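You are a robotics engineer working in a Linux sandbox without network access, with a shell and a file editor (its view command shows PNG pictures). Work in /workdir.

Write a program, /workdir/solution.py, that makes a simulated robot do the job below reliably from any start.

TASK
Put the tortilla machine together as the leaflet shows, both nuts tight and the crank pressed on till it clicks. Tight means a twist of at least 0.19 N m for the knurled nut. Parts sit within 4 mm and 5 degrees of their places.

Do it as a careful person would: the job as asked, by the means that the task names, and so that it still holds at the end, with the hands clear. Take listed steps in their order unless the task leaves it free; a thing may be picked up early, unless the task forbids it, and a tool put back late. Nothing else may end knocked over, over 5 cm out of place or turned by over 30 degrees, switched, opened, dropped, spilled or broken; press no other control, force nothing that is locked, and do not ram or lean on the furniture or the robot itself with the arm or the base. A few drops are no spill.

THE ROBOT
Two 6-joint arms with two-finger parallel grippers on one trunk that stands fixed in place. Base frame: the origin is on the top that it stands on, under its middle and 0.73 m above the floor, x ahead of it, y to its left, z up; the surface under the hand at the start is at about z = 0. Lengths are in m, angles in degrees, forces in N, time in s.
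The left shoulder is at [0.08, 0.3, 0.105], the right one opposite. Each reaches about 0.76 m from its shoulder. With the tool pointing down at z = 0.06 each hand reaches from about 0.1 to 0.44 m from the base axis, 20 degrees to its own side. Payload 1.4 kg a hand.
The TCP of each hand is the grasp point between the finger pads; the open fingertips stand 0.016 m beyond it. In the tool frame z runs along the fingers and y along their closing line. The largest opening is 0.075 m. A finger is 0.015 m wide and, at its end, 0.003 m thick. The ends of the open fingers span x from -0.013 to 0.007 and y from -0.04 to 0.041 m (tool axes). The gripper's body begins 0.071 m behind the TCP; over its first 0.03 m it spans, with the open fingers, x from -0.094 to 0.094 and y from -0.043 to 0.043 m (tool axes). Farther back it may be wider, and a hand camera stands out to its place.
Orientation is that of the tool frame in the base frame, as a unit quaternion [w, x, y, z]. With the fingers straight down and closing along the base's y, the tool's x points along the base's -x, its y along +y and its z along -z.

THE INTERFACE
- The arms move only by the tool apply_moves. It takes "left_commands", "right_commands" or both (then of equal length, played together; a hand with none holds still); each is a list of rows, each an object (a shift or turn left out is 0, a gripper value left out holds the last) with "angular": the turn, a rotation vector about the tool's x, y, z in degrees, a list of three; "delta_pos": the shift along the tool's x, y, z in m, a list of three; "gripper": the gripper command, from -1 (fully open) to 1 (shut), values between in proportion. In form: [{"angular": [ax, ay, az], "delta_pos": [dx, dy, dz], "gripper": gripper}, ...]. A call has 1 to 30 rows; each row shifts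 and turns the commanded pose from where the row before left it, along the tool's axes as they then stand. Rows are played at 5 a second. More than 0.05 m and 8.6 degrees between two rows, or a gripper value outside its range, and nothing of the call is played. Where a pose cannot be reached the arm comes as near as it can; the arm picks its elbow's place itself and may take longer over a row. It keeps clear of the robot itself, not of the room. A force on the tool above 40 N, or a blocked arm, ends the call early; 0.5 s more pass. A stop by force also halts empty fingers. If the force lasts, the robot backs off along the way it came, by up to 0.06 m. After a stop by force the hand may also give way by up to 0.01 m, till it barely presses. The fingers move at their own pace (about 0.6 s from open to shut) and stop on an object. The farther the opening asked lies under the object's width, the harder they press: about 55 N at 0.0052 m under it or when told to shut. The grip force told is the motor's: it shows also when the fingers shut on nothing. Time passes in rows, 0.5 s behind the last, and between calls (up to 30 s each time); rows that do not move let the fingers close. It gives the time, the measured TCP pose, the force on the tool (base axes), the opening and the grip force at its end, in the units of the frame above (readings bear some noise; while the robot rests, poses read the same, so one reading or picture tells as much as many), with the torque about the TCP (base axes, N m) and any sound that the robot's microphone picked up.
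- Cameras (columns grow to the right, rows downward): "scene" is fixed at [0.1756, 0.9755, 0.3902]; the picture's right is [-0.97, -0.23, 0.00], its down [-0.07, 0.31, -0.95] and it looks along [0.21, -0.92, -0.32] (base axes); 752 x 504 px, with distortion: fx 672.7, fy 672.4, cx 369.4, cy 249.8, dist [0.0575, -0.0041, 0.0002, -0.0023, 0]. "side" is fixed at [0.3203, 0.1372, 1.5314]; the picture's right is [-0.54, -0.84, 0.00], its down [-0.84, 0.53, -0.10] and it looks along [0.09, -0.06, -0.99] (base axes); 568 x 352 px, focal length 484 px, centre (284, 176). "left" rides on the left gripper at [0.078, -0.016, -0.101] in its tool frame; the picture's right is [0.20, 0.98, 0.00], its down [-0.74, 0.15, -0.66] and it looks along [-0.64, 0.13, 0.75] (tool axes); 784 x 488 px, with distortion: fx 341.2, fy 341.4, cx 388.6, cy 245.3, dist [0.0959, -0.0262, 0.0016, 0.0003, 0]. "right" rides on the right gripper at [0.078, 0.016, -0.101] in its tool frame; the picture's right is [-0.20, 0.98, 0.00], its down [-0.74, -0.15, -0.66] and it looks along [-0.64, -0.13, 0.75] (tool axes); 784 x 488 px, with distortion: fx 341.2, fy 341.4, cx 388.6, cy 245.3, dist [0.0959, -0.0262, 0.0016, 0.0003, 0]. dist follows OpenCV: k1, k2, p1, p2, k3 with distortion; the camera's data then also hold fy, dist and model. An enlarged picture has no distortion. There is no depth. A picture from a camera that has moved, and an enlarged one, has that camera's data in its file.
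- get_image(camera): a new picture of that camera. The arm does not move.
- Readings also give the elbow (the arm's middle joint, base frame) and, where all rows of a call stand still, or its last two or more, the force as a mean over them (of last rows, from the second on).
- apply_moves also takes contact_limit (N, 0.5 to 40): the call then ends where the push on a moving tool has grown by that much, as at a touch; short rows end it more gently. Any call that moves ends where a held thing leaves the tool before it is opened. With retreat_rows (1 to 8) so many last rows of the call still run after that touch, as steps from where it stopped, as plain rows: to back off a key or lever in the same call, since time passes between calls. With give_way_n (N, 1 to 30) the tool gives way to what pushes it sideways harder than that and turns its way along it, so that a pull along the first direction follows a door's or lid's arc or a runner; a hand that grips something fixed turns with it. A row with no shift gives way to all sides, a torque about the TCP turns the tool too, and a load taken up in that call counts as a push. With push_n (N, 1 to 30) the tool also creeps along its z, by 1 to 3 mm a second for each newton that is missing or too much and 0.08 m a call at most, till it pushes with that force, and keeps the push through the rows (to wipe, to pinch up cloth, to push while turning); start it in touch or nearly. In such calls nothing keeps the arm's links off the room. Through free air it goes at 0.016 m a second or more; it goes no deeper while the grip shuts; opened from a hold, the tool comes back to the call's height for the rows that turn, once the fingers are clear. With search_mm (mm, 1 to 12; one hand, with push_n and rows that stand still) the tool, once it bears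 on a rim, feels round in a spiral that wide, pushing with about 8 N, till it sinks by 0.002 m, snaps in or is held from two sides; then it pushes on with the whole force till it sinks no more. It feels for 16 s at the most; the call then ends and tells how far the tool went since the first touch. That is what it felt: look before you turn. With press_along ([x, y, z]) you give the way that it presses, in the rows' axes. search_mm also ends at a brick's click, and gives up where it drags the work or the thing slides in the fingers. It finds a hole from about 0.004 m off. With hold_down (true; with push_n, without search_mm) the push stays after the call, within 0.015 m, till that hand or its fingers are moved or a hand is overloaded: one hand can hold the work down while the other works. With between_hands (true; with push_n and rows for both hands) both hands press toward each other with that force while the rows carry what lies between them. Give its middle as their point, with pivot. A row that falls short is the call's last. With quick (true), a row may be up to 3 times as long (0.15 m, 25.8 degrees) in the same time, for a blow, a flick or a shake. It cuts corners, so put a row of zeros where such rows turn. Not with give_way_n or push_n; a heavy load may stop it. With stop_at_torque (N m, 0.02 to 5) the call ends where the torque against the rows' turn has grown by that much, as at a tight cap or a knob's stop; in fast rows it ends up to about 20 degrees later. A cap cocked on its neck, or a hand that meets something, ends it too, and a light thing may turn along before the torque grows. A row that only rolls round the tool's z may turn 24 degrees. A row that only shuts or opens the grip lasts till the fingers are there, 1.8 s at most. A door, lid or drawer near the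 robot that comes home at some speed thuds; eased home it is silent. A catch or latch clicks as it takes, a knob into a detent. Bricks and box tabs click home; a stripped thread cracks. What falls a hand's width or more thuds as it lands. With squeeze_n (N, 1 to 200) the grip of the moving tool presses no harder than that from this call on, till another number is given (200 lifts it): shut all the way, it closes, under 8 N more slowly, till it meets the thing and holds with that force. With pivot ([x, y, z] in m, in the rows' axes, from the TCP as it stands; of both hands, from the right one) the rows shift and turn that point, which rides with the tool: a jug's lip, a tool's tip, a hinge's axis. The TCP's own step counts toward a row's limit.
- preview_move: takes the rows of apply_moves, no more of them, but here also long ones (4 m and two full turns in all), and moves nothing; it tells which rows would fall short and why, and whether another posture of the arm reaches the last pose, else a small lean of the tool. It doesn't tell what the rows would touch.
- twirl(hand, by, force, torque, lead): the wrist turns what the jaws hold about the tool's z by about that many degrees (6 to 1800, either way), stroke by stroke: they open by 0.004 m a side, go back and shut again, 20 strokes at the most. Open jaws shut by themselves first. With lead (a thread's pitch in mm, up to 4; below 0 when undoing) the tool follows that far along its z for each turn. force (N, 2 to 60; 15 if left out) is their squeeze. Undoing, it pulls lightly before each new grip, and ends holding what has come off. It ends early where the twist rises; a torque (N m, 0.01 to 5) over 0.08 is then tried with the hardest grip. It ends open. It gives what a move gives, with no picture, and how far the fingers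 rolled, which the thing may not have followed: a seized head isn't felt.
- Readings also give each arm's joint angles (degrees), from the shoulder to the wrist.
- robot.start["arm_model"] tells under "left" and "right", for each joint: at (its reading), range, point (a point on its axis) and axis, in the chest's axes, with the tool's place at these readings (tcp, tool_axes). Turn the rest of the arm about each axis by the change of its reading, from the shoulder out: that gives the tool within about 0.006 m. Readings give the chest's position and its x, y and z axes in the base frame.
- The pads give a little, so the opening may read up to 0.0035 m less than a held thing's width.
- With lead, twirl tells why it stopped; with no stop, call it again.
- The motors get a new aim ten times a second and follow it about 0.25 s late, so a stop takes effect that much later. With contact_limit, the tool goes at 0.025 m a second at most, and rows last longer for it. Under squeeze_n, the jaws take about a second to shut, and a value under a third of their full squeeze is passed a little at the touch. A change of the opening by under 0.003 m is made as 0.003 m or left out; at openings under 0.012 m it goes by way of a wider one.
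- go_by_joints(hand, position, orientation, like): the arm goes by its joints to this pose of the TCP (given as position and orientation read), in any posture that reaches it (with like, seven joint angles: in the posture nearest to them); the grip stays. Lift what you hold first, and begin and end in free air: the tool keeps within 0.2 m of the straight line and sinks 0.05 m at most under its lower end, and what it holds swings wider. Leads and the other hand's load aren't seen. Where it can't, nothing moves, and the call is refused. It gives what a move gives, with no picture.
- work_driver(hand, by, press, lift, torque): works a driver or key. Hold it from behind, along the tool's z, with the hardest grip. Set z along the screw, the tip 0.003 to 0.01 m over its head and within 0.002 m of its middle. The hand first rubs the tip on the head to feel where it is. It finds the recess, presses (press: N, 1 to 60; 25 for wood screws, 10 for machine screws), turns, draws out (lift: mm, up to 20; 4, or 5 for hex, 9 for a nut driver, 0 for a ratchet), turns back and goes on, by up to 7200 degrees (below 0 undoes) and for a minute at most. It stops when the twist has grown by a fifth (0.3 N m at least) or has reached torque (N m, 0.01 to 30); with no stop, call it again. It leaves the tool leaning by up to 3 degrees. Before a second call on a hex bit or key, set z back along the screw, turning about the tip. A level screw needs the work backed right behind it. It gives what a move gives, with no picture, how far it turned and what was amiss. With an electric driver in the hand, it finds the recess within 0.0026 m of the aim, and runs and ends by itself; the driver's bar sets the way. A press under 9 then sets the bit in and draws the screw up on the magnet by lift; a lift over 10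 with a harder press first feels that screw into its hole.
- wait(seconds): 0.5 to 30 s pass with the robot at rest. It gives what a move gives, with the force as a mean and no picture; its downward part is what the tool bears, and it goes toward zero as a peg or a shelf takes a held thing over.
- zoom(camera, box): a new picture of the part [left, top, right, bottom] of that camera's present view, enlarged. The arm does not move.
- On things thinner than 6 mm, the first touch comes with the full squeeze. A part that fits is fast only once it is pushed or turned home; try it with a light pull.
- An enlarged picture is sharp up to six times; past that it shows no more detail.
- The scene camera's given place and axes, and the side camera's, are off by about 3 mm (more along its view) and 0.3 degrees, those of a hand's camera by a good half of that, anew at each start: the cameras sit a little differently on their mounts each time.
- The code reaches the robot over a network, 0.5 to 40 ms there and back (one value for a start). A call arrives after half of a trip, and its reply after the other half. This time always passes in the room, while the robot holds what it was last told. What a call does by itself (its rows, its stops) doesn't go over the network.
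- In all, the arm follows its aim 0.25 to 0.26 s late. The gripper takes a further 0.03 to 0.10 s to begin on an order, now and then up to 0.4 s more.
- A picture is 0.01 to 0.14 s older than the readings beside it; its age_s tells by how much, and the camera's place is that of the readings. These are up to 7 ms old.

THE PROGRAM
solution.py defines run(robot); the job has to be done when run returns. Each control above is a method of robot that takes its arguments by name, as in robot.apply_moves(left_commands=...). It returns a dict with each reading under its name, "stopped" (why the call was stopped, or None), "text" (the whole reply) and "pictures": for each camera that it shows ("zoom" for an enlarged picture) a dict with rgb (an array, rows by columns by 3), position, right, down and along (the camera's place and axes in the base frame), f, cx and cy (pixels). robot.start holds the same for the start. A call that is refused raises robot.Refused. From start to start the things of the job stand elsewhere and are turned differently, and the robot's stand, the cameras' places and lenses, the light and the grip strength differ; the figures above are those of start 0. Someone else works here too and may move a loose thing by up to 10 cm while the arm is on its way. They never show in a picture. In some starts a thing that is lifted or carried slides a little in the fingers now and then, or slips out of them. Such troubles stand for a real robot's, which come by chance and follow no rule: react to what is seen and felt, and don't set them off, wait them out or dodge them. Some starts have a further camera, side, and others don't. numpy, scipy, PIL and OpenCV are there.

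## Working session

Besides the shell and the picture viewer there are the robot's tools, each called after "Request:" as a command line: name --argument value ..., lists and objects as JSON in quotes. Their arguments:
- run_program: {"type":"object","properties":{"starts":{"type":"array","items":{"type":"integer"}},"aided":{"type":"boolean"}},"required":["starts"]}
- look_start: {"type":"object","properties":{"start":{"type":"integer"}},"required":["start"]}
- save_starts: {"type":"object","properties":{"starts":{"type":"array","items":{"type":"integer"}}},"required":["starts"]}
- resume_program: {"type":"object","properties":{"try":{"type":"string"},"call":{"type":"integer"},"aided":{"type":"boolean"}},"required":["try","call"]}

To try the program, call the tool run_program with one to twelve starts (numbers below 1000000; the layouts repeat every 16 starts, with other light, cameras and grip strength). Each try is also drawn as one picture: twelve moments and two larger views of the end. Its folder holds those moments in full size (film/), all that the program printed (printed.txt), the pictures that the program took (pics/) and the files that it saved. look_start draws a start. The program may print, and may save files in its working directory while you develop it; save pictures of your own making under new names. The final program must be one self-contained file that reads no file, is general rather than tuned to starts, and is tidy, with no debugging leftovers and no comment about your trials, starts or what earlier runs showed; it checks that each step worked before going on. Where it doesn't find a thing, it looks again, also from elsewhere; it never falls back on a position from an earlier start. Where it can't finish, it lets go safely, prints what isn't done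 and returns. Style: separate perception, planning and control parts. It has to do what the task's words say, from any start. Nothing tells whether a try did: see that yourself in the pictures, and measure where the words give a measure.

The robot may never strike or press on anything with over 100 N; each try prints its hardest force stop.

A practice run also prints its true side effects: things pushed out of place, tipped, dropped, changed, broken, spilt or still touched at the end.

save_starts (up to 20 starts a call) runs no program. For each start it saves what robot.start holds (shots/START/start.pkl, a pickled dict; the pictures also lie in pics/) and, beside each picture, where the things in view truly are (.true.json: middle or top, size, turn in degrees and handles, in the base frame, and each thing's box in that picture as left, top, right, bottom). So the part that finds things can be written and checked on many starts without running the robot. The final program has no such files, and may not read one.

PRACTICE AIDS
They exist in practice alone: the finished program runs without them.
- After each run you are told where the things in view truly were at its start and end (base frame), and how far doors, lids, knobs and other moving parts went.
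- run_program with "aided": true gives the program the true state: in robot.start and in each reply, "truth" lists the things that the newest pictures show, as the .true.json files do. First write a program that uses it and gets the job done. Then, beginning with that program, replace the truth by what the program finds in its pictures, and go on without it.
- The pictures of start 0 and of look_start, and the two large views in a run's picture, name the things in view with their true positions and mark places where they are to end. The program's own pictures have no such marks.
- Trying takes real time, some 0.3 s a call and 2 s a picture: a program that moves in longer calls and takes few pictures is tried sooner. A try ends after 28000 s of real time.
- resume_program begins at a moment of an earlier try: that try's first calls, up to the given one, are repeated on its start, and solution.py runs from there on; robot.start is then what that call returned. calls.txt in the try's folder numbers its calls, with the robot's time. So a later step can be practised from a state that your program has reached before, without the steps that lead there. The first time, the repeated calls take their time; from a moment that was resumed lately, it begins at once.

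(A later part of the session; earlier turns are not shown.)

View /workdir/v/a.jpg

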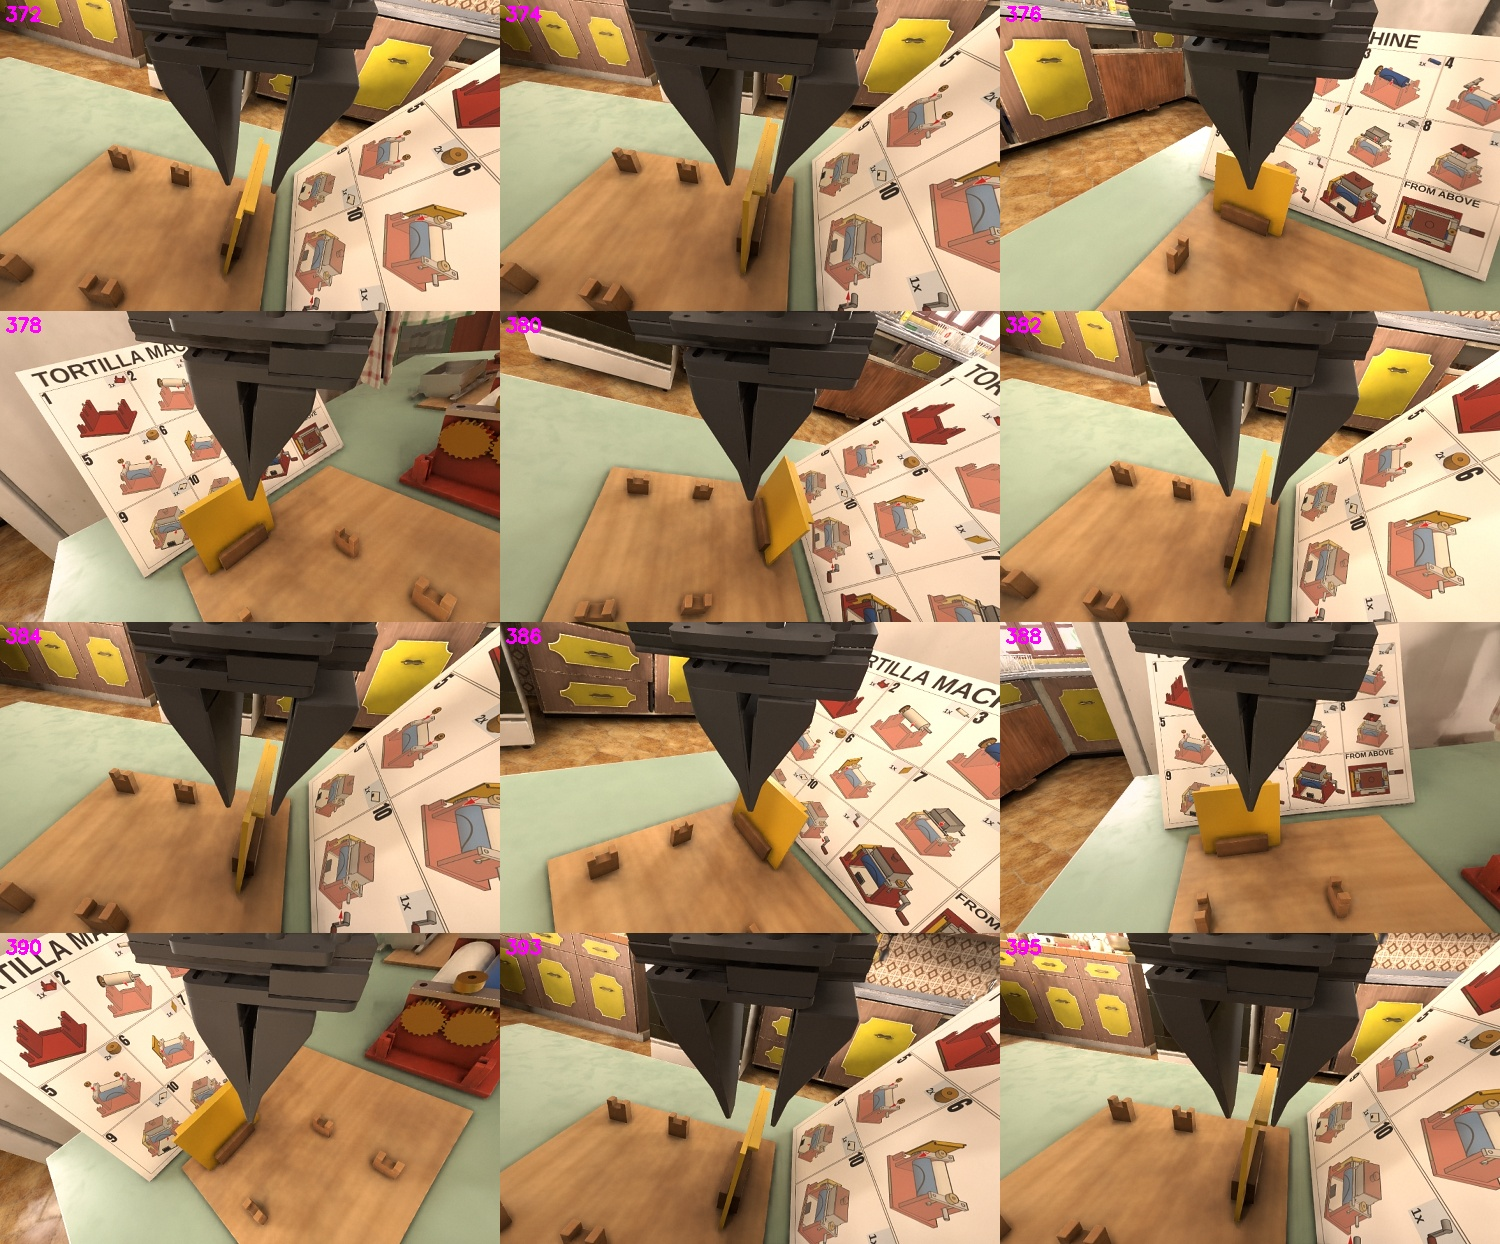

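```bash
cd /workdir && cat src/f_sight.py
```

```text
# =============================================================================
# Perception: finding things and keeping track of them
# =============================================================================

TABLE = ((0.08, 0.66), (-0.72, 0.72))
WALL = ((0.74, 0.9), (-0.7, 0.1), (-0.007, 0.01))
WANTED = {FRAME: 1, SLIDE: 1, BLUE: 1, HOPPER: 1, GUARD: 1, WHITE: 1, LID: 1, BAR: 2, NUT: 2, CRANK: 1}


@functools.lru_cache(maxsize=None)
def gripper_at(millimetres):
    return gripper_shape(millimetres * MM)


def in_level_axes(place, cov):
    """A covariance given in the base's axes, about the pose's origin, in the pose's own axes."""
    back = adjoint(pose(rotation=place[:3, :3].T))
    return back @ cov @ back.T


def first(entry):
    return entry[0]


def upright(place, height):
    return shift(*place[:2, 3], height) @ turn(z=heading(place))


def nearest_twin(kind, place, like):
    """Of the poses that look the same, the one nearest to another."""
    if kind.axis is not None:
        swing = np.cross(like[:3, kind.axis], place[:3, kind.axis])
        angle = np.arctan2(np.linalg.norm(swing), like[:3, kind.axis] @ place[:3, kind.axis])
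        return pose(place[:3, 3], turn(*np.degrees(angle) * unit(swing))[:3, :3] @ like[:3, :3])
    return min((place @ same for same in kind.same), key=lambda twin: gap(twin, like)[1])


class Sight:
    """Reads pictures into the world."""

    FAIR, GOOD, SURE, PROOF, PLAIN = 0.3, 0.4, 0.5, 0.12, 0.45
    WINDOW = spread(8, 8, 8, 4, 4, 4)

    def __init__(self, world, start):
        self.world, self.casts, self.stands, self.saw_machine = world, {hand: [] for hand in HANDS}, {}, False
        self.mirages, self.last_seen = [], {}
        for hand in HANDS:
            self.calibrate(hand, start["pictures"][hand])

    def view(self, hand, picture):
        return View(picture, np.median(self.casts[hand], axis=0) if self.casts[hand] else (1, 1, 1))

    def calibrate(self, hand, picture):
        """The empty fingers show how the camera sits on the hand, and its colour cast."""
        world, view = self.world, View(picture)
        tool, camera = world.tools[hand], world.cameras[hand]
        fingers = gripper_shape(tool.opening)
        found = match(view, fingers, world.between(camera, tool)[0], world.doubt(camera, tool) + World.FLOOR)
        if found.merit > self.SURE and world.surprise(camera, tool, found) < 5:
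            world.learn(camera, tool, found)
        place = world.between(camera, tool)[0]
        spots = fingers.spots[facing_spots(fingers, inverse(place)[:3, 3])]
        colours = view.rgb[view.cells(carry(place, spots[in_sight(view, fingers, place, spots, ())]))] + 1.0
        self.casts[hand].append(np.median(colours / colours.mean(axis=1, keepdims=True), axis=0))

    def hands_before(self, hand):
        back = inverse(self.world.cameras[hand].pose)
        margins = {hand: 0.7, other_hand(hand): 3 if self.world.load(other_hand(hand)) else 8}
        return [(gripper_at(round(tool.opening / MM)), back @ tool.pose, margins[name] * MM)
                for name, tool in self.world.tools.items()]

    def things_before(self, camera, but=None):
        return [(thing.kind.shape, inverse(camera) @ thing.pose, 0.3 * MM) for thing in self.world.things
                if thing is not but and thing.kind is not BOARD]

    def fit(self, hand, view, thing, slack=None, loose=None):
        """Matches a thing where it is expected; with slack, the thing or the loose body may have shifted that much."""
        world, camera = self.world, self.world.cameras[hand]
        covers = self.hands_before(hand) + self.things_before(camera.pose, thing)
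        doubt = world.doubt(camera, thing) + 4 * thing.kind.floor
        cov = np.linalg.inv(np.linalg.inv(doubt) + np.linalg.inv(self.WINDOW))
        lever = adjoint(inverse(world.between(loose or thing, thing)[0]))
        covs = [cov] if slack is None else [cov + share * lever @ slack @ lever.T for share in (0.15, 1)]
        return max((match(view, thing.kind.shape, world.between(camera, thing)[0], cov, covers, True) for cov in covs),
                   key=lambda found: found.evidence)

    def track(self, hand, view, thing, slack=None, loose=None):
        """Takes in where a picture shows a thing, if that is credible; the slack is used only where it pays."""
        world, camera = self.world, self.world.cameras[hand]
        found, least = self.fit(hand, view, thing), self.FAIR if thing.held else self.GOOD

        def likely(candidate):
            return candidate.credible(least) and world.surprise(camera, thing, candidate) < 5

        if slack is not None and found.length > 60:
            wide = self.fit(hand, view, thing, slack, loose)
            if wide.credible(least) and (wide.evidence > found.evidence + 25 or not likely(found)):
                found = wide
                if world.surprise(camera, thing, found) > 2.5:
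                    world.loosen(loose or thing, slack)
        if likely(found):
            world.learn(camera, thing, found)
            found.taken = True
            thing.doubtful &= found.merit < 0.6
        return found

    def anchor(self, hand, view, members):
        """Places a hand by that member of the machine which its picture shows best; returns it, or None."""
        tool = self.world.tools[hand]
        for slack, least in ((None, 0.6), (6 * Tool.REST, 0.5)):
            fits = [(self.fit(hand, view, thing, slack, tool), thing) for thing in members]
            evidence, thing = max(((found.evidence * (found.merit > least), thing) for found, thing in fits),
                                  key=first, default=(0, None))
            if evidence > 60 and self.track(hand, view, thing, slack, tool).taken:
                return thing
        return None

    def track_all(self, hand, view, sought=None, slack=None):
        """Tracks the things in view, the machine first; returns the match of the one sought."""
        back, near = inverse(self.world.cameras[hand].pose), []
        for thing in sorted(self.world.things, key=lambda thing: -thing.kind.shape.radius):
            middle = carry(back @ thing.pose, thing.kind.shape.centre)
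            if thing is not sought and (thing.kind is FRAME or middle[2] > 0
                                        and np.linalg.norm(middle) < (0.5 if sought is None else 0.3)):
                near.append(thing)
        members = [thing for thing in near if FRAME in (thing.kind, thing.parent and thing.parent.kind)]
        anchor = self.anchor(hand, view, members)
        self.saw_machine, found = anchor is not None, sought and self.track(hand, view, sought, slack)
        for thing in near:
            if thing is not anchor:
                self.track(hand, view, thing)
        return found

    def register(self, shots):
        """Places the cameras of earlier pictures by the things known so far."""
        world = self.world
        now = {hand: forward(hand, tool.q) for hand, tool in world.tools.items()}
        for shot in nearest_first(shots, carry(world.all(FRAME)[0].pose, FRAME.shape.centre)):
            world.follow(shot.hand, shot.read)
            self.track_all(shot.hand, shot.view)
            shot.camera, shot.doubt = world.cameras[shot.hand].pose, world.doubt(None, world.cameras[shot.hand])
        for hand, read in now.items():
            world.follow(hand, read)

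    def discover(self, shots, kind, rests, area=TABLE, proof=PROOF):
        """Searches pictures for one more thing of a kind, and believes it if they agree on it."""
        guesses = []
        for shot in shots:
            shot.covers = shot.hands + self.things_before(shot.camera)
            free = shot.view.free_of([cover[:2] for cover in shot.covers])
            guesses += [guess for rest in rests for guess in scan(shot.view, shot.camera, kind, rest, area, free)]
        guesses = [(score, place) for score, place in guesses if not self.taken(kind, place)]
        votes = [score + sum(s ** 3 for s, other in guesses if alike(kind, place, other, 1.6))
                 for score, place in guesses]
        chosen = []
        for k in np.argsort(votes)[::-1]:
            if len(chosen) < 3 + len(rests) and not any(alike(kind, guesses[k][1], other) for other in chosen):
                chosen.append(guesses[k][1])
        if not chosen:
            return None
        evidence, place, cov = self.refine(shots, kind, chosen)
        if evidence < proof or self.taken(kind, place):
            return None
        if kind is FRAME:
            return self.world.add(kind, upright(place, 0), spread(30, 30, 0.1, 0.05, 0.05, 10))
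        thing = self.add(kind, place, 2 * cov + in_level_axes(place, spread(2.5, 2.5, 1, 0.2, 0.2, 1)))
        thing.doubtful = evidence < self.PLAIN
        return thing

    def refine(self, shots, kind, guesses):
        """The best of the guesses, also turned about, laid flat or back in its stand, as verify gives it."""
        def judge(guess, tilt, bonus=1.0):
            evidence, place, cov = verify(shots, kind, guess, tilt)
            height = self.hover(kind, place)
            weight = bonus - 0.5 * ramp(abs(height), 2.5 * MM, 6 * MM) - 0.4 * ramp(height, -6 * MM, -12 * MM)
            return evidence * weight, place, cov

        free = 0.3 if kind is FRAME or kind in STORED.values() else max(5, np.degrees(3.5 * MM / kind.shape.radius))
        grounded = [shift(z=-self.hover(kind, guess)) @ guess for guess in guesses
                    if self.hover(kind, guess) and free > 1]
        best = max([judge(guess, free) for guess in guesses] + [judge(guess, 0.7) for guess in grounded], key=first)
        if len(kind.same) == 1:
            reverse = best[1] @ (at(z=20) @ turn(x=180) if kind is NUT else turn(*180 * best[1][2, :3]))
            best = max(best, judge(reverse, free), key=first)
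        if free > 1 and abs(best[1][2, 2]) > 0.7:
            spot = shift(*carry(best[1], kind.shape.centre)[:2]) @ turn(z=heading(best[1]))
            flats = [at(z=level) @ spot @ rest for level in (0, BOARD_TOP)
                     for rest in kind.rests if abs(rest[2, 2]) > 0.999]
            best = max(best, *(judge(flat, 0.7, 1.1) for flat in flats), key=first)
        if self.stand(kind) is not None:
            best = max(best, verify(shots, kind, self.stand(kind).pose, 0.7), key=first)
        return best

    def hover(self, kind, place):
        """How high a part at that place would be above the boards and the table, once the boards are known."""
        corners, boards = carry(place, kind.shape.corners), self.world.all(BOARD)
        over = [np.all(np.abs(carry(inverse(board.pose), corners)) < BOARD.shape.half_size + EZ, axis=1)
                for board in boards]
        return np.min(corners[:, 2] - BOARD_TOP * MM * np.any(over, axis=0)) if len(boards) == 2 else 0.0

    def add(self, kind, place, cov):
        """A new thing, as uncertain as the frame and by that much more."""
        frame = self.world.all(FRAME)[0]
        thing = self.world.add(kind, inverse(frame.pose) @ place, cov, frame)
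        self.world.attach(thing, None)
        return thing

    def discover_boards(self, shots):
        """Finds the boards in a plan of the table that shows where the pictures saw wood."""
        step, (xs, ys) = 2.5 * MM, TABLE
        grid = np.stack(np.meshgrid(np.arange(*xs, step), np.arange(*ys, step), [BOARD_TOP * MM]), axis=-1)[:, :, 0]
        votes = []
        for shot in shots:
            shot.covers = shot.hands + self.things_before(shot.camera)
            seen = carry(inverse(shot.camera), grid)
            cells = shot.view.cells(seen)
            shown = shot.view.free_of([cover[:2] for cover in shot.covers])[cells] & (seen[..., 2] > 0.05)
            votes.append(shown * (2 * shot.view.tones(["wood"], cells)[0] - 1) / np.sum(seen ** 2, axis=-1))
        plan = np.tanh(np.sum(votes, axis=0) / 10).astype(np.float32)
        half = int(BOARD.shape.radius / step) + 1
        outline = BOARD.shape.corners[[0, 2, 6, 4]]
        masks = [cv2.fillConvexPoly(np.zeros((2 * half + 1,) * 2, np.float32),
                                    np.round(carry(turn(z=yaw), outline)[:, :2] / step + half).astype(np.int32), 1)
                 for yaw in range(0, 180, 3)]
        scores = np.array([cv2.filter2D(plan, -1, mask / mask.sum(), borderType=cv2.BORDER_CONSTANT) for mask in masks])
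        for _ in range(5):
            k, row, column = np.unravel_index(scores.argmax(), scores.shape)
            place = shift(*grid[row, column, :2]) @ turn(z=3 * k)
            evidence = verify(shots, BOARD, place, 0.3)[0]
            if evidence > self.PROOF:
                self.add(BOARD, place, spread(2.5, 2.5, 0.1, 0.05, 0.05, 1.5))
            if len(self.world.all(BOARD)) == 2:
                break
            scores[:, np.linalg.norm(grid - grid[row, column], axis=-1) < (0.25 if evidence > self.PROOF else 0.1)] = -1

    def discover_rack(self, shots):
        """Finds the towel rack on the wall behind the table by its rods and dark knobs, in pictures that look level."""
        self.register(shots)
        grid = np.stack(np.meshgrid(*(np.arange(*ends, 0.007) for ends in WALL)), axis=-1).reshape(-1, 3)
        knobs = np.array([solid.corners.mean(axis=0) for solid in RACK.shape.solids if solid.tone == "black"])
        samples, scores = np.tile(sketch(RACK.shape, 160, 15, 90)[0], (len(grid), 1)), 0.0
        for shot in shots:
            view, back = shot.view, inverse(shot.camera)
            free, shifts = view.free_of([cover[:2] for cover in shot.hands]), grid @ back[:3, :3].T
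            dark = cv2.blur(cv2.dilate(view.tones(["black"])[0], np.ones((5, 5))), (7, 7))
            rods = edge_fit(view, np.where(free, view.edge_map(9), np.nan), RACK.shape, back, samples, shifts)
            ends = seen_mean(np.where(free, dark, np.nan)[view.cells(carry(back, knobs) + shifts[:, None])])
            scores += rods * (1 + ends)
        evidence, place, _ = max((verify(shots, RACK, pose(grid[k]), 0.3) for k in np.argsort(-scores)[:4]), key=first)
        if scores.max() > 0.65 * len(shots) and evidence > -0.1:
            self.world.rack = upright(place, 0)

    def discover_stored(self, shots, kind):
        """Finds a part that stands in its holder, and notes the holder too."""
        thing = self.discover(shots, STORED[kind], STORED[kind].rests)
        if thing is not None:
            thing.kind = kind
            thing.place = upright(thing.place, thing.place[2, 3])
            self.stands[kind] = self.world.add(STANDS[kind], np.eye(4), World.FLOOR, thing)
        return thing

    def stand(self, kind):
        """The cradle or holder in which that kind of part was found, or None."""
        return self.stands[kind] if self.stands.get(kind) in self.world.things else None

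    def missing(self):
        return [kind for kind, count in WANTED.items() for _ in range(count - len(self.world.all(kind)))]

    def discover_missing(self, shots, area=TABLE, proof=PROOF):
        """Searches the pictures for all that is not yet known, the plainest things first."""
        for kind in self.missing():
            if kind is not FRAME and not self.world.all(FRAME):
                return
            thing = self.discover_stored(shots, kind) if kind in STANDS and self.stand(kind) is None else None
            for rests in [kind.rests] if self.world.all(BOARD) else (kind.rests[:1], kind.rests[1:]):
                if thing is None and rests:
                    thing = self.discover(shots, kind, rests, area, proof)
            if thing is not None and kind in (FRAME, HOPPER) and area is TABLE:
                self.register(shots)
        if not self.world.all(BOARD):
            self.discover_boards(shots)
        self.register(shots)

    def forget(self, thing):
        """Gives up a thing; one that was never plain to see may have been a mirage."""
        if thing.doubtful:
            self.mirages.append((thing.kind, thing.pose))
        if not thing.doubtful or thing.kind not in self.last_seen:
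            self.last_seen[thing.kind] = thing.pose[:3, 3]
        self.world.forget(thing)

    def taken(self, kind, place):
        """Whether a known thing, or a mirage, already fills that place."""
        middle = carry(place, kind.shape.centre)
        return (any(np.linalg.norm(carry(thing.pose, thing.kind.shape.centre) - middle)
                    < 0.35 * min(kind.shape.radius, thing.kind.shape.radius) + 4 * MM
                    for thing in self.world.things if thing.kind in WANTED)
                or any(seeming is kind and alike(kind, place, where) for seeming, where in self.mirages))


class Shot:
    """A picture kept for searching, with the camera's place and the hands that block it."""

    def __init__(self, sight, hand, view):
        world = sight.world
        self.hand, self.view, self.read = hand, view, forward(hand, world.tools[hand].q)
        self.camera, self.doubt = world.cameras[hand].pose, world.doubt(None, world.cameras[hand])
        self.hands = self.covers = sight.hands_before(hand)


def nearest_first(shots, point):
    """The pictures in the order of how near and how central they show a point."""
    offsets = [carry(inverse(shot.camera), point) for shot in shots]
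    return [shots[k] for k in np.argsort([np.linalg.norm(offset) + np.hypot(*offset[:2]) for offset in offsets])]


def verify(shots, kind, place, tilt):
    """Refines a guess picture by picture; returns the evidence for it, its pose and covariance."""
    cov, evidence = in_level_axes(place, spread(7, 7, 1 if tilt < 1 else 5, tilt, tilt, max(tilt, 7))), 0.0
    for shot in nearest_first(shots, carry(place, kind.shape.centre))[:7]:
        back = inverse(shot.camera)
        lever = adjoint(inverse(place) @ shot.camera)
        blur = lever @ shot.doubt @ lever.T + World.FLOOR
        found = match(shot.view, kind.shape, back @ place, cov + blur, shot.covers)
        whole = 7 * kind.shape.radius * shot.view.focus[0] / 0.3
        evidence += (found.merit - 0.45) * ramp(found.length, 0.1 * whole, 0.7 * whole)
        if found.merit > 0.4:
            soften = np.linalg.inv(np.eye(6) + found.knowledge @ blur)
            pull = soften @ (found.knowledge @ to_twist(inverse(back @ place) @ found.place) + found.pull)
            cov = np.linalg.inv(np.linalg.inv(cov) + soften @ found.knowledge)
            place = place @ from_twist(cov @ pull)
    return evidence, place, (cov + cov.T) / 2
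```

```bash
cd /workdir && cat src/d_vision.py
```

```text
# =============================================================================
# Perception: matching a model to one picture
# =============================================================================

DICE = np.random.default_rng(0)

# Hue (degrees in Lab), its spread, and the range of saturation of each coloured tone.
TONES = {"red": (36, 9, 0.68, 2.0), "brown": (44, 12, 0.3, 0.62), "blue": (279, 18, 0.32, 2.0),
         "yellow": (87, 8, 0.6, 2.0), "brass": (78, 16, 0.5, 2.0), "wood": (72, 8, 0.27, 0.48)}


def ramp(values, start, end):
    return np.clip((values - start) / (end - start), 0, 1)


class View:
    """A picture without distortion, and what is read from it."""

    WAYS = 8

    def __init__(self, picture, cast=(1, 1, 1)):
        rgb = picture["rgb"]
        self.height, self.width = rgb.shape[:2]
        self.focus = np.array([picture["f"], picture.get("fy", picture["f"])])
        self.middle = np.array([picture["cx"], picture["cy"]]) - 0.5
        self.up = np.array([picture[axis][2] for axis in ("right", "down", "along")])
        lens = np.array([[self.focus[0], 0, self.middle[0]], [0, self.focus[1], self.middle[1]], [0, 0, 1]])
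        us, vs = cv2.initUndistortRectifyMap(lens, np.array(picture.get("dist", np.zeros(5)), float), None, lens,
                                             (self.width, self.height), cv2.CV_32FC1)
        self.valid = (us > 3) & (us < self.width - 4) & (vs > 3) & (vs < self.height - 4)
        self.valid[:3] = self.valid[-3:] = self.valid[:, :3] = self.valid[:, -3:] = False
        self.rgb = cv2.remap(rgb, us, vs, cv2.INTER_CUBIC, borderMode=cv2.BORDER_REPLICATE)
        balanced = self.rgb.astype(np.float32) / np.float32(255 * np.asarray(cast))
        self.lab = cv2.GaussianBlur(cv2.cvtColor(balanced.clip(0, 1), cv2.COLOR_RGB2Lab), (0, 0), 0.7)

    def pixels(self, points):
        return points[..., :2] / np.maximum(points[..., 2:], 1e-3) * self.focus + self.middle

    def cells(self, points):
        """Row and column of points in the camera's axes; points outside fall on the border."""
        uv = self.pixels(points) + 0.5
        return (np.clip(uv[..., 1], 0, self.height - 1).astype(np.intp),
                np.clip(uv[..., 0], 0, self.width - 1).astype(np.intp))

    def tones(self, names, cells=...):
        """How well each pixel, or each of those given, fits each tone, from 0 to 1."""
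        light, a, b = np.moveaxis(cv2.GaussianBlur(self.lab, (0, 0), 0.8)[cells], -1, 0)
        saturation, hue = np.sqrt(a * a + b * b) / (light + 16), np.degrees(np.arctan2(b, a))

        def fit(name):
            if name in TONES:
                middle, width, low, high = TONES[name]
                return (ramp(180 - np.abs(np.abs(hue - middle) - 180), 2 * width, width)
                        * ramp(saturation, low - 0.1, low) * ramp(saturation, high + 0.1, high))
            if name == "black":
                return ramp(light, 40, 28)
            grey = ramp(saturation, 0.33, 0.22) * ramp(-a / (light + 16), 0.1, 0.05)
            return grey * ramp(light, *{"white": (20, 34), "steel": (12, 22)}[name])

        return np.array([fit(name) for name in names], np.float32).reshape(len(names), *light.shape)

    def slope(self, cells):
        return np.hypot(*(cv2.Sobel(self.lab[..., 0], cv2.CV_32F, *order, scale=1 / 8)[cells]
                          for order in ((1, 0), (0, 1))))

    def edge_map(self, reach):
        """For each way an edge can run, whether one runs that way within reach pixels."""
        dx, dy = (cv2.Sobel(self.lab, cv2.CV_32F, *order, scale=1 / 8) for order in ((1, 0), (0, 1)))
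        xx, yy, xy = (cv2.GaussianBlur(m @ np.ones(3, np.float32), (0, 0), 1.2) for m in (dx * dx, dy * dy, dx * dy))
        power = np.hypot(xx - yy, 2 * xy)
        way = np.arctan2(2 * xy, xx - yy) + np.pi
        layers = np.zeros((self.WAYS, self.height, self.width), np.float32)
        for k in range(self.WAYS):
            layer = power / (power + 3) * ramp(np.cos(way - 2 * np.pi * k / self.WAYS), 0.55, 0.9)
            layer = cv2.dilate(layer, np.ones((reach | 1, reach | 1), np.uint8))
            layers[k] = cv2.GaussianBlur(layer, (0, 0), reach / 3)
        return layers - 0.7 * layers.mean(axis=0)

    def free_of(self, covers):
        """The pixels that none of the shapes, given with their poses before the camera, covers."""
        mask = np.zeros((self.height, self.width), np.uint8)
        for shape, place in covers:
            for solid in shape.solids:
                corners = carry(place, solid.corners)
                if corners[:, 2].max() > 0.01:
                    corners[:, 2] = np.maximum(corners[:, 2], 0.005)
                    cv2.fillConvexPoly(mask, cv2.convexHull(np.round(self.pixels(corners)).astype(np.int32)), 1)
        return self.valid & (cv2.dilate(mask, np.ones((5, 5), np.uint8)) == 0)


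def facing_edges(shape, eye):
    rays = eye - shape.points
    first, second = np.sum(rays * shape.normal1, axis=1) > 0, np.sum(rays * shape.normal2, axis=1) > 0
    return np.flatnonzero(np.where(shape.sharp, first | second, first ^ second))


def facing_spots(shape, eye, up=EZ):
    """Spots of a known tone that face the eye; polished steel shows its tone only where it faces up."""
    facing = np.sum(unit(eye - shape.spots) * shape.spot_normals, axis=1) > 0.2
    mirror = (shape.spot_tones == "steel") & (shape.spot_normals @ up < 0.5)
    return np.flatnonzero(facing & ~mirror & (shape.spot_tones != ""))


def in_sight(view, shape, place, points, covers):
    """Which of the shape's points the picture shows."""
    seen = carry(place, points)
    shown = (seen[:, 2] > 0.02) & view.valid[view.cells(seen)]
    shown[shown] = ~shape.hides(inverse(place)[:3, 3], points[shown])
    for other, where, grow in covers:
        back = inverse(where)
        shown[shown] = ~other.hides(back[:3, 3], carry(back, seen[shown]), grow)
    return shown


class Edges:
    """The model's visible edges at one pose, and the picture's contrast across each."""

    def __init__(self, view, shape, place, covers, reach):
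        chosen = facing_edges(shape, inverse(place)[:3, 3])
        seen = carry(place, shape.points[chosen])
        onward = shape.length[chosen, None] * shape.along[chosen] @ place[:3, :3].T
        step = view.pixels(seen + onward) - view.pixels(seen)
        size = np.minimum(np.linalg.norm(step, axis=1), 12)
        keep = np.diff(np.floor(np.r_[0, np.cumsum(size)] / 3)) > 0
        keep[keep] = in_sight(view, shape, place, shape.points[chosen[keep]], covers)
        chosen, seen, along = chosen[keep], seen[keep], unit(step[keep])
        self.reach, self.size, self.pixels = reach, np.maximum(size[keep], 3), view.pixels(seen)
        across = np.c_[-along[:, 1], along[:, 0]]
        rate = np.c_[across, -np.sum(across * seen[:, :2], axis=1) / seen[:, 2]] * view.focus[0] / seen[:, 2:]
        rate = rate @ place[:3, :3]
        self.rates = np.c_[rate, np.cross(shape.points[chosen], rate)]
        if len(chosen):
            line = self.pixels[:, None] + np.arange(-reach - 1, reach + 2)[None, :, None] * across[:, None]
            strips = [cv2.remap(view.lab, (line + aside * along[:, None]).astype(np.float32), None, cv2.INTER_LINEAR,
                                borderMode=cv2.BORDER_REPLICATE) for aside in (-1.5, 0, 1.5)]
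            profile = sum(strips) / 3
            contrast = np.linalg.norm(profile[:, 2:] - profile[:, :-2], axis=2) / 2
            lengthwise = np.linalg.norm(strips[2] - strips[0], axis=2)[:, 1:-1] / 3
            self.contrast = contrast * ramp(lengthwise / (contrast + 0.5), 0.6, 0.25)
            before, here, after = contrast[:, :-2], contrast[:, 1:-1], contrast[:, 2:]
            peak = (here > before) & (here >= after) & (here > 0.8)
            self.offsets = (np.arange(1 - reach, reach)
                            + peak * 0.5 * (before - after) / np.minimum(before - 2 * here + after, -1e-6))
            self.strength = peak * np.minimum(self.contrast[:, 1:-1] / 3, 1.5) ** 1.5

    def best_twist(self, start, cov):
        """Tries twists at random, ever nearer to the best, for the one that lies on most contrast."""
        some = np.arange(0, len(self.rates), max(1, len(self.rates) // 250))
        merit = np.minimum(self.contrast[some] / 3, 1)
        merit -= merit.mean(axis=1, keepdims=True)
        best = start
        for k in range(6):
            soft = cv2.GaussianBlur(merit, (0, 1), max(0.7, self.reach / 10 * 0.7 ** k), sigmaY=0.01)
            soft[:, [0, -1]] = 0
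            twists = best + DICE.normal(size=(1200, 6)) @ np.linalg.cholesky(cov + 1e-14 * np.eye(6)).T
            twists[0] = best
            cells = np.clip(twists @ self.rates[some].T + self.reach + 0.5, 0, 2 * self.reach).astype(np.intp)
            order = np.argsort(-soft[np.arange(len(some)), cells].mean(axis=1))[:40]
            best, cov = twists[order[0]], 0.8 * np.cov(twists[order].T) + 0.05 * cov
        return best

    def pair(self, twist, blur, aside=0.0):
        """The offset of the picture's edge that goes with each sample, and the trust in it."""
        pull = self.strength * np.exp(-0.5 * ((self.offsets - (self.rates @ twist + aside)[:, None]) / blur) ** 2)
        total = pull.sum(axis=1)
        nearest = self.offsets[np.arange(len(pull)), pull.argmax(axis=1)]
        offsets = nearest if blur < 1.6 else (pull * self.offsets).sum(axis=1) / (total + 1e-9)
        return offsets, total / (total + 0.15)


class Match:
    """A fitted pose before the camera, what the edges tell about it, and how well they fit."""

    def __init__(self, place, knowledge=np.zeros((6, 6))):
        self.place, self.knowledge, self.pull = place, knowledge, np.zeros(6)
        self.support = self.tint = self.clutter = self.length = self.reach = 0.0
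        self.taken = False

    @property
    def merit(self):
        return self.support * ramp(self.tint, -0.1, 0.75) * ramp(self.clutter, 1.5, 0.1) * ramp(self.length, 10, 50)

    @property
    def evidence(self):
        """The length of edge (pixels) that fits better than it would by chance."""
        return (self.merit - 0.4) * self.length

    def credible(self, least):
        """The wider the search was, the better a match has to be."""
        return self.merit > least + 0.13 * ramp(self.reach, 8, 30)


def match(view, shape, guess, cov, covers=(), known=False):
    """Fits the shape's edges to the picture, from a guess and its covariance; a known thing may lie in the dark."""
    prior, place, reach = np.linalg.inv(cov), guess, None
    edges = Edges(view, shape, place, covers, 2)
    if len(edges.size) < 8:
        return Match(guess)
    widest = int(np.clip(2.8 * np.sqrt(np.mean(np.sum(edges.rates @ cov * edges.rates, axis=1))), 6, 56))
    for reach in sorted({widest, max(widest // 2, 5), max(widest // 4, 5), 4}, reverse=True) + [4]:
        edges = Edges(view, shape, place, covers, reach)
        if len(edges.size) < 8:
            return Match(guess)
        rates, moved, twist = edges.rates, to_twist(inverse(guess) @ place), np.zeros(6)
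        if reach > 7:
            twist = edges.best_twist(twist, np.linalg.inv(prior + rates.T @ rates / len(rates) / (reach / 3.5) ** 2))
        for blur in np.geomspace(max(reach / 7, 1.3), max(reach / 12, 0.8), 5):
            offsets, trust = edges.pair(twist, blur)
            weights = trust * edges.size / 8 / blur ** 2
            knowledge = rates.T @ (rates * weights[:, None])
            twist = np.linalg.solve(knowledge + prior, rates.T @ (weights * offsets) - prior @ moved)
        place = place @ from_twist(twist)
    found = Match(place)
    found.knowledge, found.pull = knowledge, rates.T @ (weights * (offsets - rates @ twist))
    found.support = np.average(edges.pair(twist, 0.7)[1], weights=edges.size)
    found.length, found.reach = edges.size.sum(), widest
    up = view.up @ place[:3, :3]
    spots = facing_spots(shape, inverse(place)[:3, 3], up)
    spots = spots[in_sight(view, shape, place, shape.spots[spots], covers)]
    cells = rows, columns = view.cells(carry(place, shape.spots[spots]))
    names, which = np.unique(shape.spot_tones[spots], return_inverse=True)
    fits = np.maximum(view.tones(names, cells)[which, np.arange(len(spots))],
                      known * 0.65 * ramp(view.lab[cells][:, 0], 28, 12))
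    telling = np.where(shape.spot_tones[spots] == "black", 20.0, 1.0)
    found.tint = np.average(fits, weights=telling) if len(fits) > 3 else 0.6
    inner = np.linalg.norm(np.c_[columns, rows][:, None] - edges.pixels, axis=2).min(axis=1, initial=99) > 3.5
    inner &= (shape.spot_tones[spots] != "steel") | (np.abs(shape.spot_normals[spots]).max(axis=1) > 0.999)
    found.clutter = np.sum(ramp(view.slope(cells)[inner], 2, 4)) / (inner.sum() + 3)
    return found


@functools.lru_cache(maxsize=None)
def sketch(shape, bearing, rise, edge_count=56, spot_count=16, up=(0, 0, 1)):
    """A few edge samples and spots that show when the shape is seen from that direction."""
    bearing, rise = np.radians([bearing, rise])
    eye = shape.centre + 0.3 * np.array([np.cos(bearing) * np.cos(rise), np.sin(bearing) * np.cos(rise), np.sin(rise)])
    edges, spots = facing_edges(shape, eye), facing_spots(shape, eye, up)
    edges, spots = edges[~shape.hides(eye, shape.points[edges])], spots[~shape.hides(eye, shape.spots[spots])]
    if not len(spots):
        spots = np.flatnonzero(shape.spot_tones != "")
    lengths = np.cumsum(shape.length[edges])
    return (edges[np.searchsorted(lengths, (np.arange(edge_count) + 0.5) / edge_count * lengths[-1])],
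            spots[np.arange(spot_count) * len(spots) // spot_count])


def scan(view, camera, kind, rest, area, free, count=3):
    """The likeliest places on the table for a part lying that way, by its tones and edges."""
    shape, back = kind.shape, inverse(camera)
    step = float(np.clip(shape.radius / 13, 2.5 * MM, 10 * MM))
    grid = np.stack(np.meshgrid(*(np.arange(*ends, step) for ends in area), [4 * MM]), axis=-1).reshape(-1, 3)
    names, counts = np.unique(shape.spot_tones[shape.spot_tones != ""], return_counts=True)
    tones = np.where(free, view.tones(names), np.nan)
    tone_of = np.searchsorted(names, shape.spot_tones).clip(0, len(names) - 1)
    middles = carry(back, grid + carry(rest, shape.centre))
    near = max(3, int(0.8 * shape.radius * view.focus[0] / 0.3)) | 1
    hint = cv2.blur(np.nan_to_num(tones[counts.argmax()]), (near, near))[view.cells(middles)]
    inside = np.all(np.abs(view.pixels(middles) - view.middle) < view.middle + near / 2, axis=1)
    grid = grid[inside & (hint > 0.04) & (middles[:, 2] > 0.04) & (np.linalg.norm(middles, axis=1) < 0.52)]
    if not len(grid):
        return []
    edges = np.where(free, view.edge_map(max(3, int(1.3 * step * view.focus[0] / 0.3))), np.nan)
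    round_one = kind.axis is not None and abs(rest[2, kind.axis]) > 0.99
    sweep = 360 / len(kind.same) if abs(rest[2, 2]) > 0.99 else 360
    found = []
    for yaw in [0] if round_one else np.linspace(0, sweep, int(np.radians(sweep) * shape.radius / step / 1.7), False):
        way = turn(z=yaw) @ rest
        rays = unit((camera[:3, 3] - grid - carry(way, shape.centre)) @ way[:3, :3])
        codes = (np.round(np.degrees(np.arctan2(rays[:, 1], rays[:, 0])) / 15) * 100
                 + np.round(np.degrees(np.arcsin(rays[:, 2])) / 15) + 50).astype(int)
        codes, which = np.unique(codes, return_inverse=True)
        sketches = [sketch(shape, code // 100 * 15, (code % 100 - 50) * 15, up=tuple(rest[2, :3])) for code in codes]
        origins, before = (grid @ back[:3, :3].T).astype(np.float32), back @ way
        spots = np.array([s[1] for s in sketches])[which]
        tint = seen_mean(tones[(tone_of[spots], *view.cells(carry(before, shape.spots)[spots] + origins[:, None]))])
        good = np.flatnonzero(tint > 0.4)
        samples = np.array([s[0] for s in sketches])[which[good]]
        scores = edge_fit(view, edges, shape, before, samples, origins[good]) * ramp(tint[good], 0.1, 0.8)
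        found += [(scores[k], pose(grid[good[k]]) @ way) for k in np.argsort(-scores)[:60]]
    best = []
    for score, place in sorted(found, key=lambda entry: -entry[0]):
        if score > 0.12 and len(best) < count and not any(alike(kind, place, other) for _, other in best):
            best.append((score, place))
    return best


def edge_fit(view, edges, shape, place, samples, shifts):
    """For each shift of the shape before the camera, how well its edge samples lie on the picture's edges."""
    seen = carry(place, shape.points)[samples] + shifts[:, None]
    along = (shape.along @ place[:3, :3].T)[samples]
    run = along[..., :2] - seen[..., :2] * along[..., 2:] / seen[..., 2:]
    ways = np.round(np.arctan2(run[..., 1], run[..., 0]) / np.pi * View.WAYS).astype(np.intp) % View.WAYS
    return seen_mean(edges[(ways, *view.cells(seen))])


def seen_mean(values):
    """The mean of each row over the samples in sight; rows that are largely hidden count less."""
    shown = np.isfinite(values).sum(axis=1)
    return np.nansum(values, axis=1) / np.maximum(shown, 0.6 * values.shape[1])


def alike(kind, a, b, leeway=1.0):
    apart = np.linalg.norm(carry(a, kind.shape.centre) - carry(b, kind.shape.centre))
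    return (apart < leeway * (0.2 * kind.shape.radius + 5 * MM)
            and gap(nearest_twin(kind, a, b), b)[1] < 20 * leeway)
```

```bash
cd /workdir && cat devtools.py | head -70; cat src/e_world.py | sed -n 1,179p | grep -v '^$' | head -170
```

```text
from truth import *
def overlay(view,items,rot=True):
    """items: (shape, place in camera, colour)"""
    im=view.rgb[...,::-1].copy(); S=16
    for shape,place,col in items:
        ch=facing_edges(shape,inverse(place)[:3,3]); ch=ch[in_sight(view,shape,place,shape.points[ch],())]
        for p in view.pixels(carry(place,shape.points[ch])):
            cv2.circle(im,(int(p[0]*S),int(p[1]*S)),8,col,-1,cv2.LINE_AA,4)
    return im[::-1,::-1].copy() if rot else im
def world_overlay(world,hand,view):
    back=inverse(world.cameras[hand].pose)
    return overlay(view,[(t.kind.shape,back@t.pose,(0,255,0)) for t in world.things]+[(gripper_shape(world.tools[hand].opening),back@world.tools[hand].pose,(0,255,255))])
def compare(world,tr):
    items=[truth_pose(t) for t in tr]; out=[]
    for k,T in items:
        if k is None: continue
        c=[t for t in world.all(k)]
        if not c: out.append('%s MISSING'%k.name); continue
        d=lambda t:carry(t.pose,k.shape.centre)-carry(T,k.shape.centre)
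        t=min(c,key=lambda t:np.linalg.norm(d(t)))
        out.append('%s %s %.0f'%(k.name.split()[-1] if 'roller' not in k.name else k.name[:4],(d(t)*1e3).round().astype(int),gap(nearest_twin(k,T,t.pose),t.pose)[1])+(' !!!' if np.linalg.norm(d(t))>0.015 else ''))
    return '; '.join(out)
def truth_list(s):
    T={}
    for f in glob.glob(f'/workdir/shots/{s%16}/pics/*.true.json'):
        j=json.load(open(f)); j=j['things'] if isinstance(j,dict) else j
        for t in j:
            if 'centre' in t: T[t['name'],tuple(t['centre'])]=t
    out=list(T.values())
    if s%16==14 and sum(t['name']=='knurled nut' for t in out)<2: out.append({'name':'knurled nut','centre':[0.289,0.1,0.016],'yaw':0})
    return out
def survey_log(s): return pickle.load(open(glob.glob(f'/workdir/runs/01[45]_start{s}/log.pkl')[0],'rb'))
# =============================================================================
# Perception: where arms, cameras and things are believed to be
# =============================================================================
class Body:
    """Something with an uncertain place in its parent's axes (no parent: the base frame)."""
    doubtful = False
    def __init__(self, cells, place, parent=None, kind=None):
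        self.cells, self.place, self.parent, self.kind = cells, place, parent, kind
    @property
    def pose(self):
        return self.place if self.parent is None else self.parent.pose @ self.place
    @property
    def held(self):
        return isinstance(self.parent, Tool)
    def rates(self, size):
        """The body's twist for a change of each of the filter's values."""
        out = np.zeros((6, size)) if self.parent is None else adjoint(inverse(self.place)) @ self.parent.rates(size)
        out[:, self.cells] += np.eye(6)
        return out
    def correct(self, change):
        self.place = self.place @ from_twist(change[self.cells])
class Tool(Body):
    """A hand: its reading, bent by the joints' offsets and sag, shifted, and a small rest that drifts."""
    REST, PLAY = spread(1.2, 1.2, 1.2, 0.3, 0.3, 0.3), spread(0.3, 0.3, 0.3, 0.08, 0.08, 0.08)
    BEND, OFFSET = np.diag([1.0, 1.0, 1.0, 9.0, 9.0, 9.0] + [0.5] * 5), np.eye(3) * (15 * MM) ** 2
    def __init__(self, hand, extend, reading):
        super().__init__(extend(self.REST), np.eye(4))
        self.hand, self.opening = hand, reading[hand + "_opening"]
        self.bend, self.bend_cells = np.zeros(11), extend(self.BEND)
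        self.offset, self.offset_cells = np.zeros(3), extend(self.OFFSET)
        self.q = joints_for(hand, read_pose(reading, hand))
    @property
    def pose(self):
        return self.pose_at(self.q)
    def true_joints(self, q):
        return q + bending(q) @ self.bend
    def pose_at(self, q):
        return pose(self.offset) @ forward(self.hand, self.true_joints(q)) @ self.place
    def joints_at(self, tools):
        """The joint readings at which the tool truly has that pose, or those poses."""
        true = joints_for(self.hand, pose(-self.offset) @ tools @ inverse(self.place))
        return true - bending(true - bending(true) @ self.bend) @ self.bend
    def rates(self, size):
        out = super().rates(size)
        out[:, self.bend_cells] = joint_twists(self.hand, self.true_joints(self.q)) @ bending(self.q)
        out[:3, self.offset_cells] = self.pose[:3, :3].T
        return out
    def correct(self, change):
        super().correct(change)
        self.bend, self.offset = self.bend + change[self.bend_cells], self.offset + change[self.offset_cells]
class World:
    """A Kalman filter over both arms, their cameras and all things found."""
    FLOOR = spread(0.15, 0.15, 0.15, 0.12, 0.12, 0.12)
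    def __init__(self, start):
        self.cov, self.bodies, self.things, self.rack, self.brush = np.zeros((0, 0)), [], [], None, 0.0
        self.tools, self.cameras, self.told_mounts = {}, {}, {}
        for hand in HANDS:
            tool = Tool(hand, self.extend, start)
            mount = inverse(read_pose(start, hand)) @ camera_pose(start["pictures"][hand])
            self.tools[hand], self.told_mounts[hand] = tool, mount
            self.cameras[hand] = Body(self.extend(spread(1.5, 1.5, 2, 0.2, 0.2, 0.2)), mount, tool)
            self.bodies += [tool, self.cameras[hand]]
            self.learn(None, tool, Match(tool.pose, np.linalg.inv(spread(4, 4, 4, 30, 30, 30))))
    def extend(self, cov):
        old = len(self.cov)
        self.cov = np.pad(self.cov, (0, len(cov)))
        self.cov[old:, old:] = cov
        return slice(old, len(self.cov))
    def add(self, kind, place, cov, parent=None):
        thing = Body(self.extend(cov), place, parent, kind)
        self.bodies.append(thing)
        self.things.append(thing)
        return thing
    def forget(self, thing):
        self.things = [other for other in self.things if thing not in (other, other.parent)]
    def all(self, kind):
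        return [thing for thing in self.things if thing.kind is kind]
    def load(self, hand):
        return next((thing for thing in self.things if thing.parent is self.tools[hand]), None)
    def follow(self, hand, read):
        """Takes over a tool's pose as read; what was learnt of the hand's rest fades as it moves."""
        tool, q = self.tools[hand], joints_for(hand, read)
        if np.isnan(q).any():
            return
        travel = np.linalg.norm(q - tool.q)
        kept = np.exp(-(travel / 45) ** 1.5)
        tool.q, tool.place = q, from_twist(to_twist(tool.place) * kept)
        self.cov[tool.cells] *= kept
        self.cov[:, tool.cells] *= kept
        self.loosen(tool, (1 - kept ** 2) * Tool.REST + min(travel / 0.5, 1) ** 2 * Tool.PLAY)
    def follow_reply(self, reply):
        for hand, tool in self.tools.items():
            self.follow(hand, read_pose(reply, hand))
            tool.opening = reply[hand + "_opening"]
    def follow_picture(self, hand, picture):
        self.follow(hand, camera_pose(picture) @ inverse(self.told_mounts[hand]))
    def loosen(self, body, cov):
        self.cov[body.cells, body.cells] += cov
    def reset(self, thing, place, cov, parent=None):
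        thing.place, thing.parent = place, parent
        self.cov[thing.cells] = 0
        self.cov[:, thing.cells] = 0
        self.loosen(thing, cov)
    def attach(self, thing, parent):
        """Lets the thing go with another parent from where it is now."""
        place, rates = self.between(parent, thing)
        change = np.eye(len(self.cov))
        change[thing.cells] = rates
        thing.place, thing.parent, self.cov = place, parent, change @ self.cov @ change.T
    def between(self, outer, inner):
        """The pose of one body in the axes of another, and its rates."""
        if outer is None:
            return inner.pose, inner.rates(len(self.cov))
        place = inverse(outer.pose) @ inner.pose
        return place, inner.rates(len(self.cov)) - adjoint(inverse(place)) @ outer.rates(len(self.cov))
    def doubt(self, outer, inner):
        rates = self.between(outer, inner)[1]
        return rates @ self.cov @ rates.T
    def surprise(self, outer, inner, found):
        """How many standard deviations a match lies from what was expected."""
        off = to_twist(inverse(self.between(outer, inner)[0]) @ found.place)
        weight = self._terms(outer, inner, found)[1]
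        return np.sqrt(abs(off @ np.linalg.solve(np.eye(6) + weight @ self.doubt(outer, inner), weight @ off)))
    def learn(self, outer, inner, found):
        """Takes in a measured pose of one body in the axes of another."""
        total = np.zeros(len(self.cov))
        for _ in range(3):
            rates, weight, pull = self._terms(outer, inner, found)
            gain = self.cov @ rates.T @ np.linalg.inv(np.eye(6) + weight @ rates @ self.cov @ rates.T)
            change = gain @ (pull + weight @ rates @ total) - total
            total += change
            for body in self.bodies:
                body.correct(change)
        self.cov = self.cov - gain @ weight @ rates @ self.cov
        self.cov = (self.cov + self.cov.T) / 2
    def _terms(self, outer, inner, found):
        place, rates = self.between(outer, inner)
        soften = np.linalg.inv(np.eye(6) + found.knowledge @ (self.FLOOR if inner.kind is None else inner.kind.floor))
        off = to_twist(inverse(place) @ found.place)
        return rates, soften @ found.knowledge, soften @ (found.knowledge @ off + found.pull)
```

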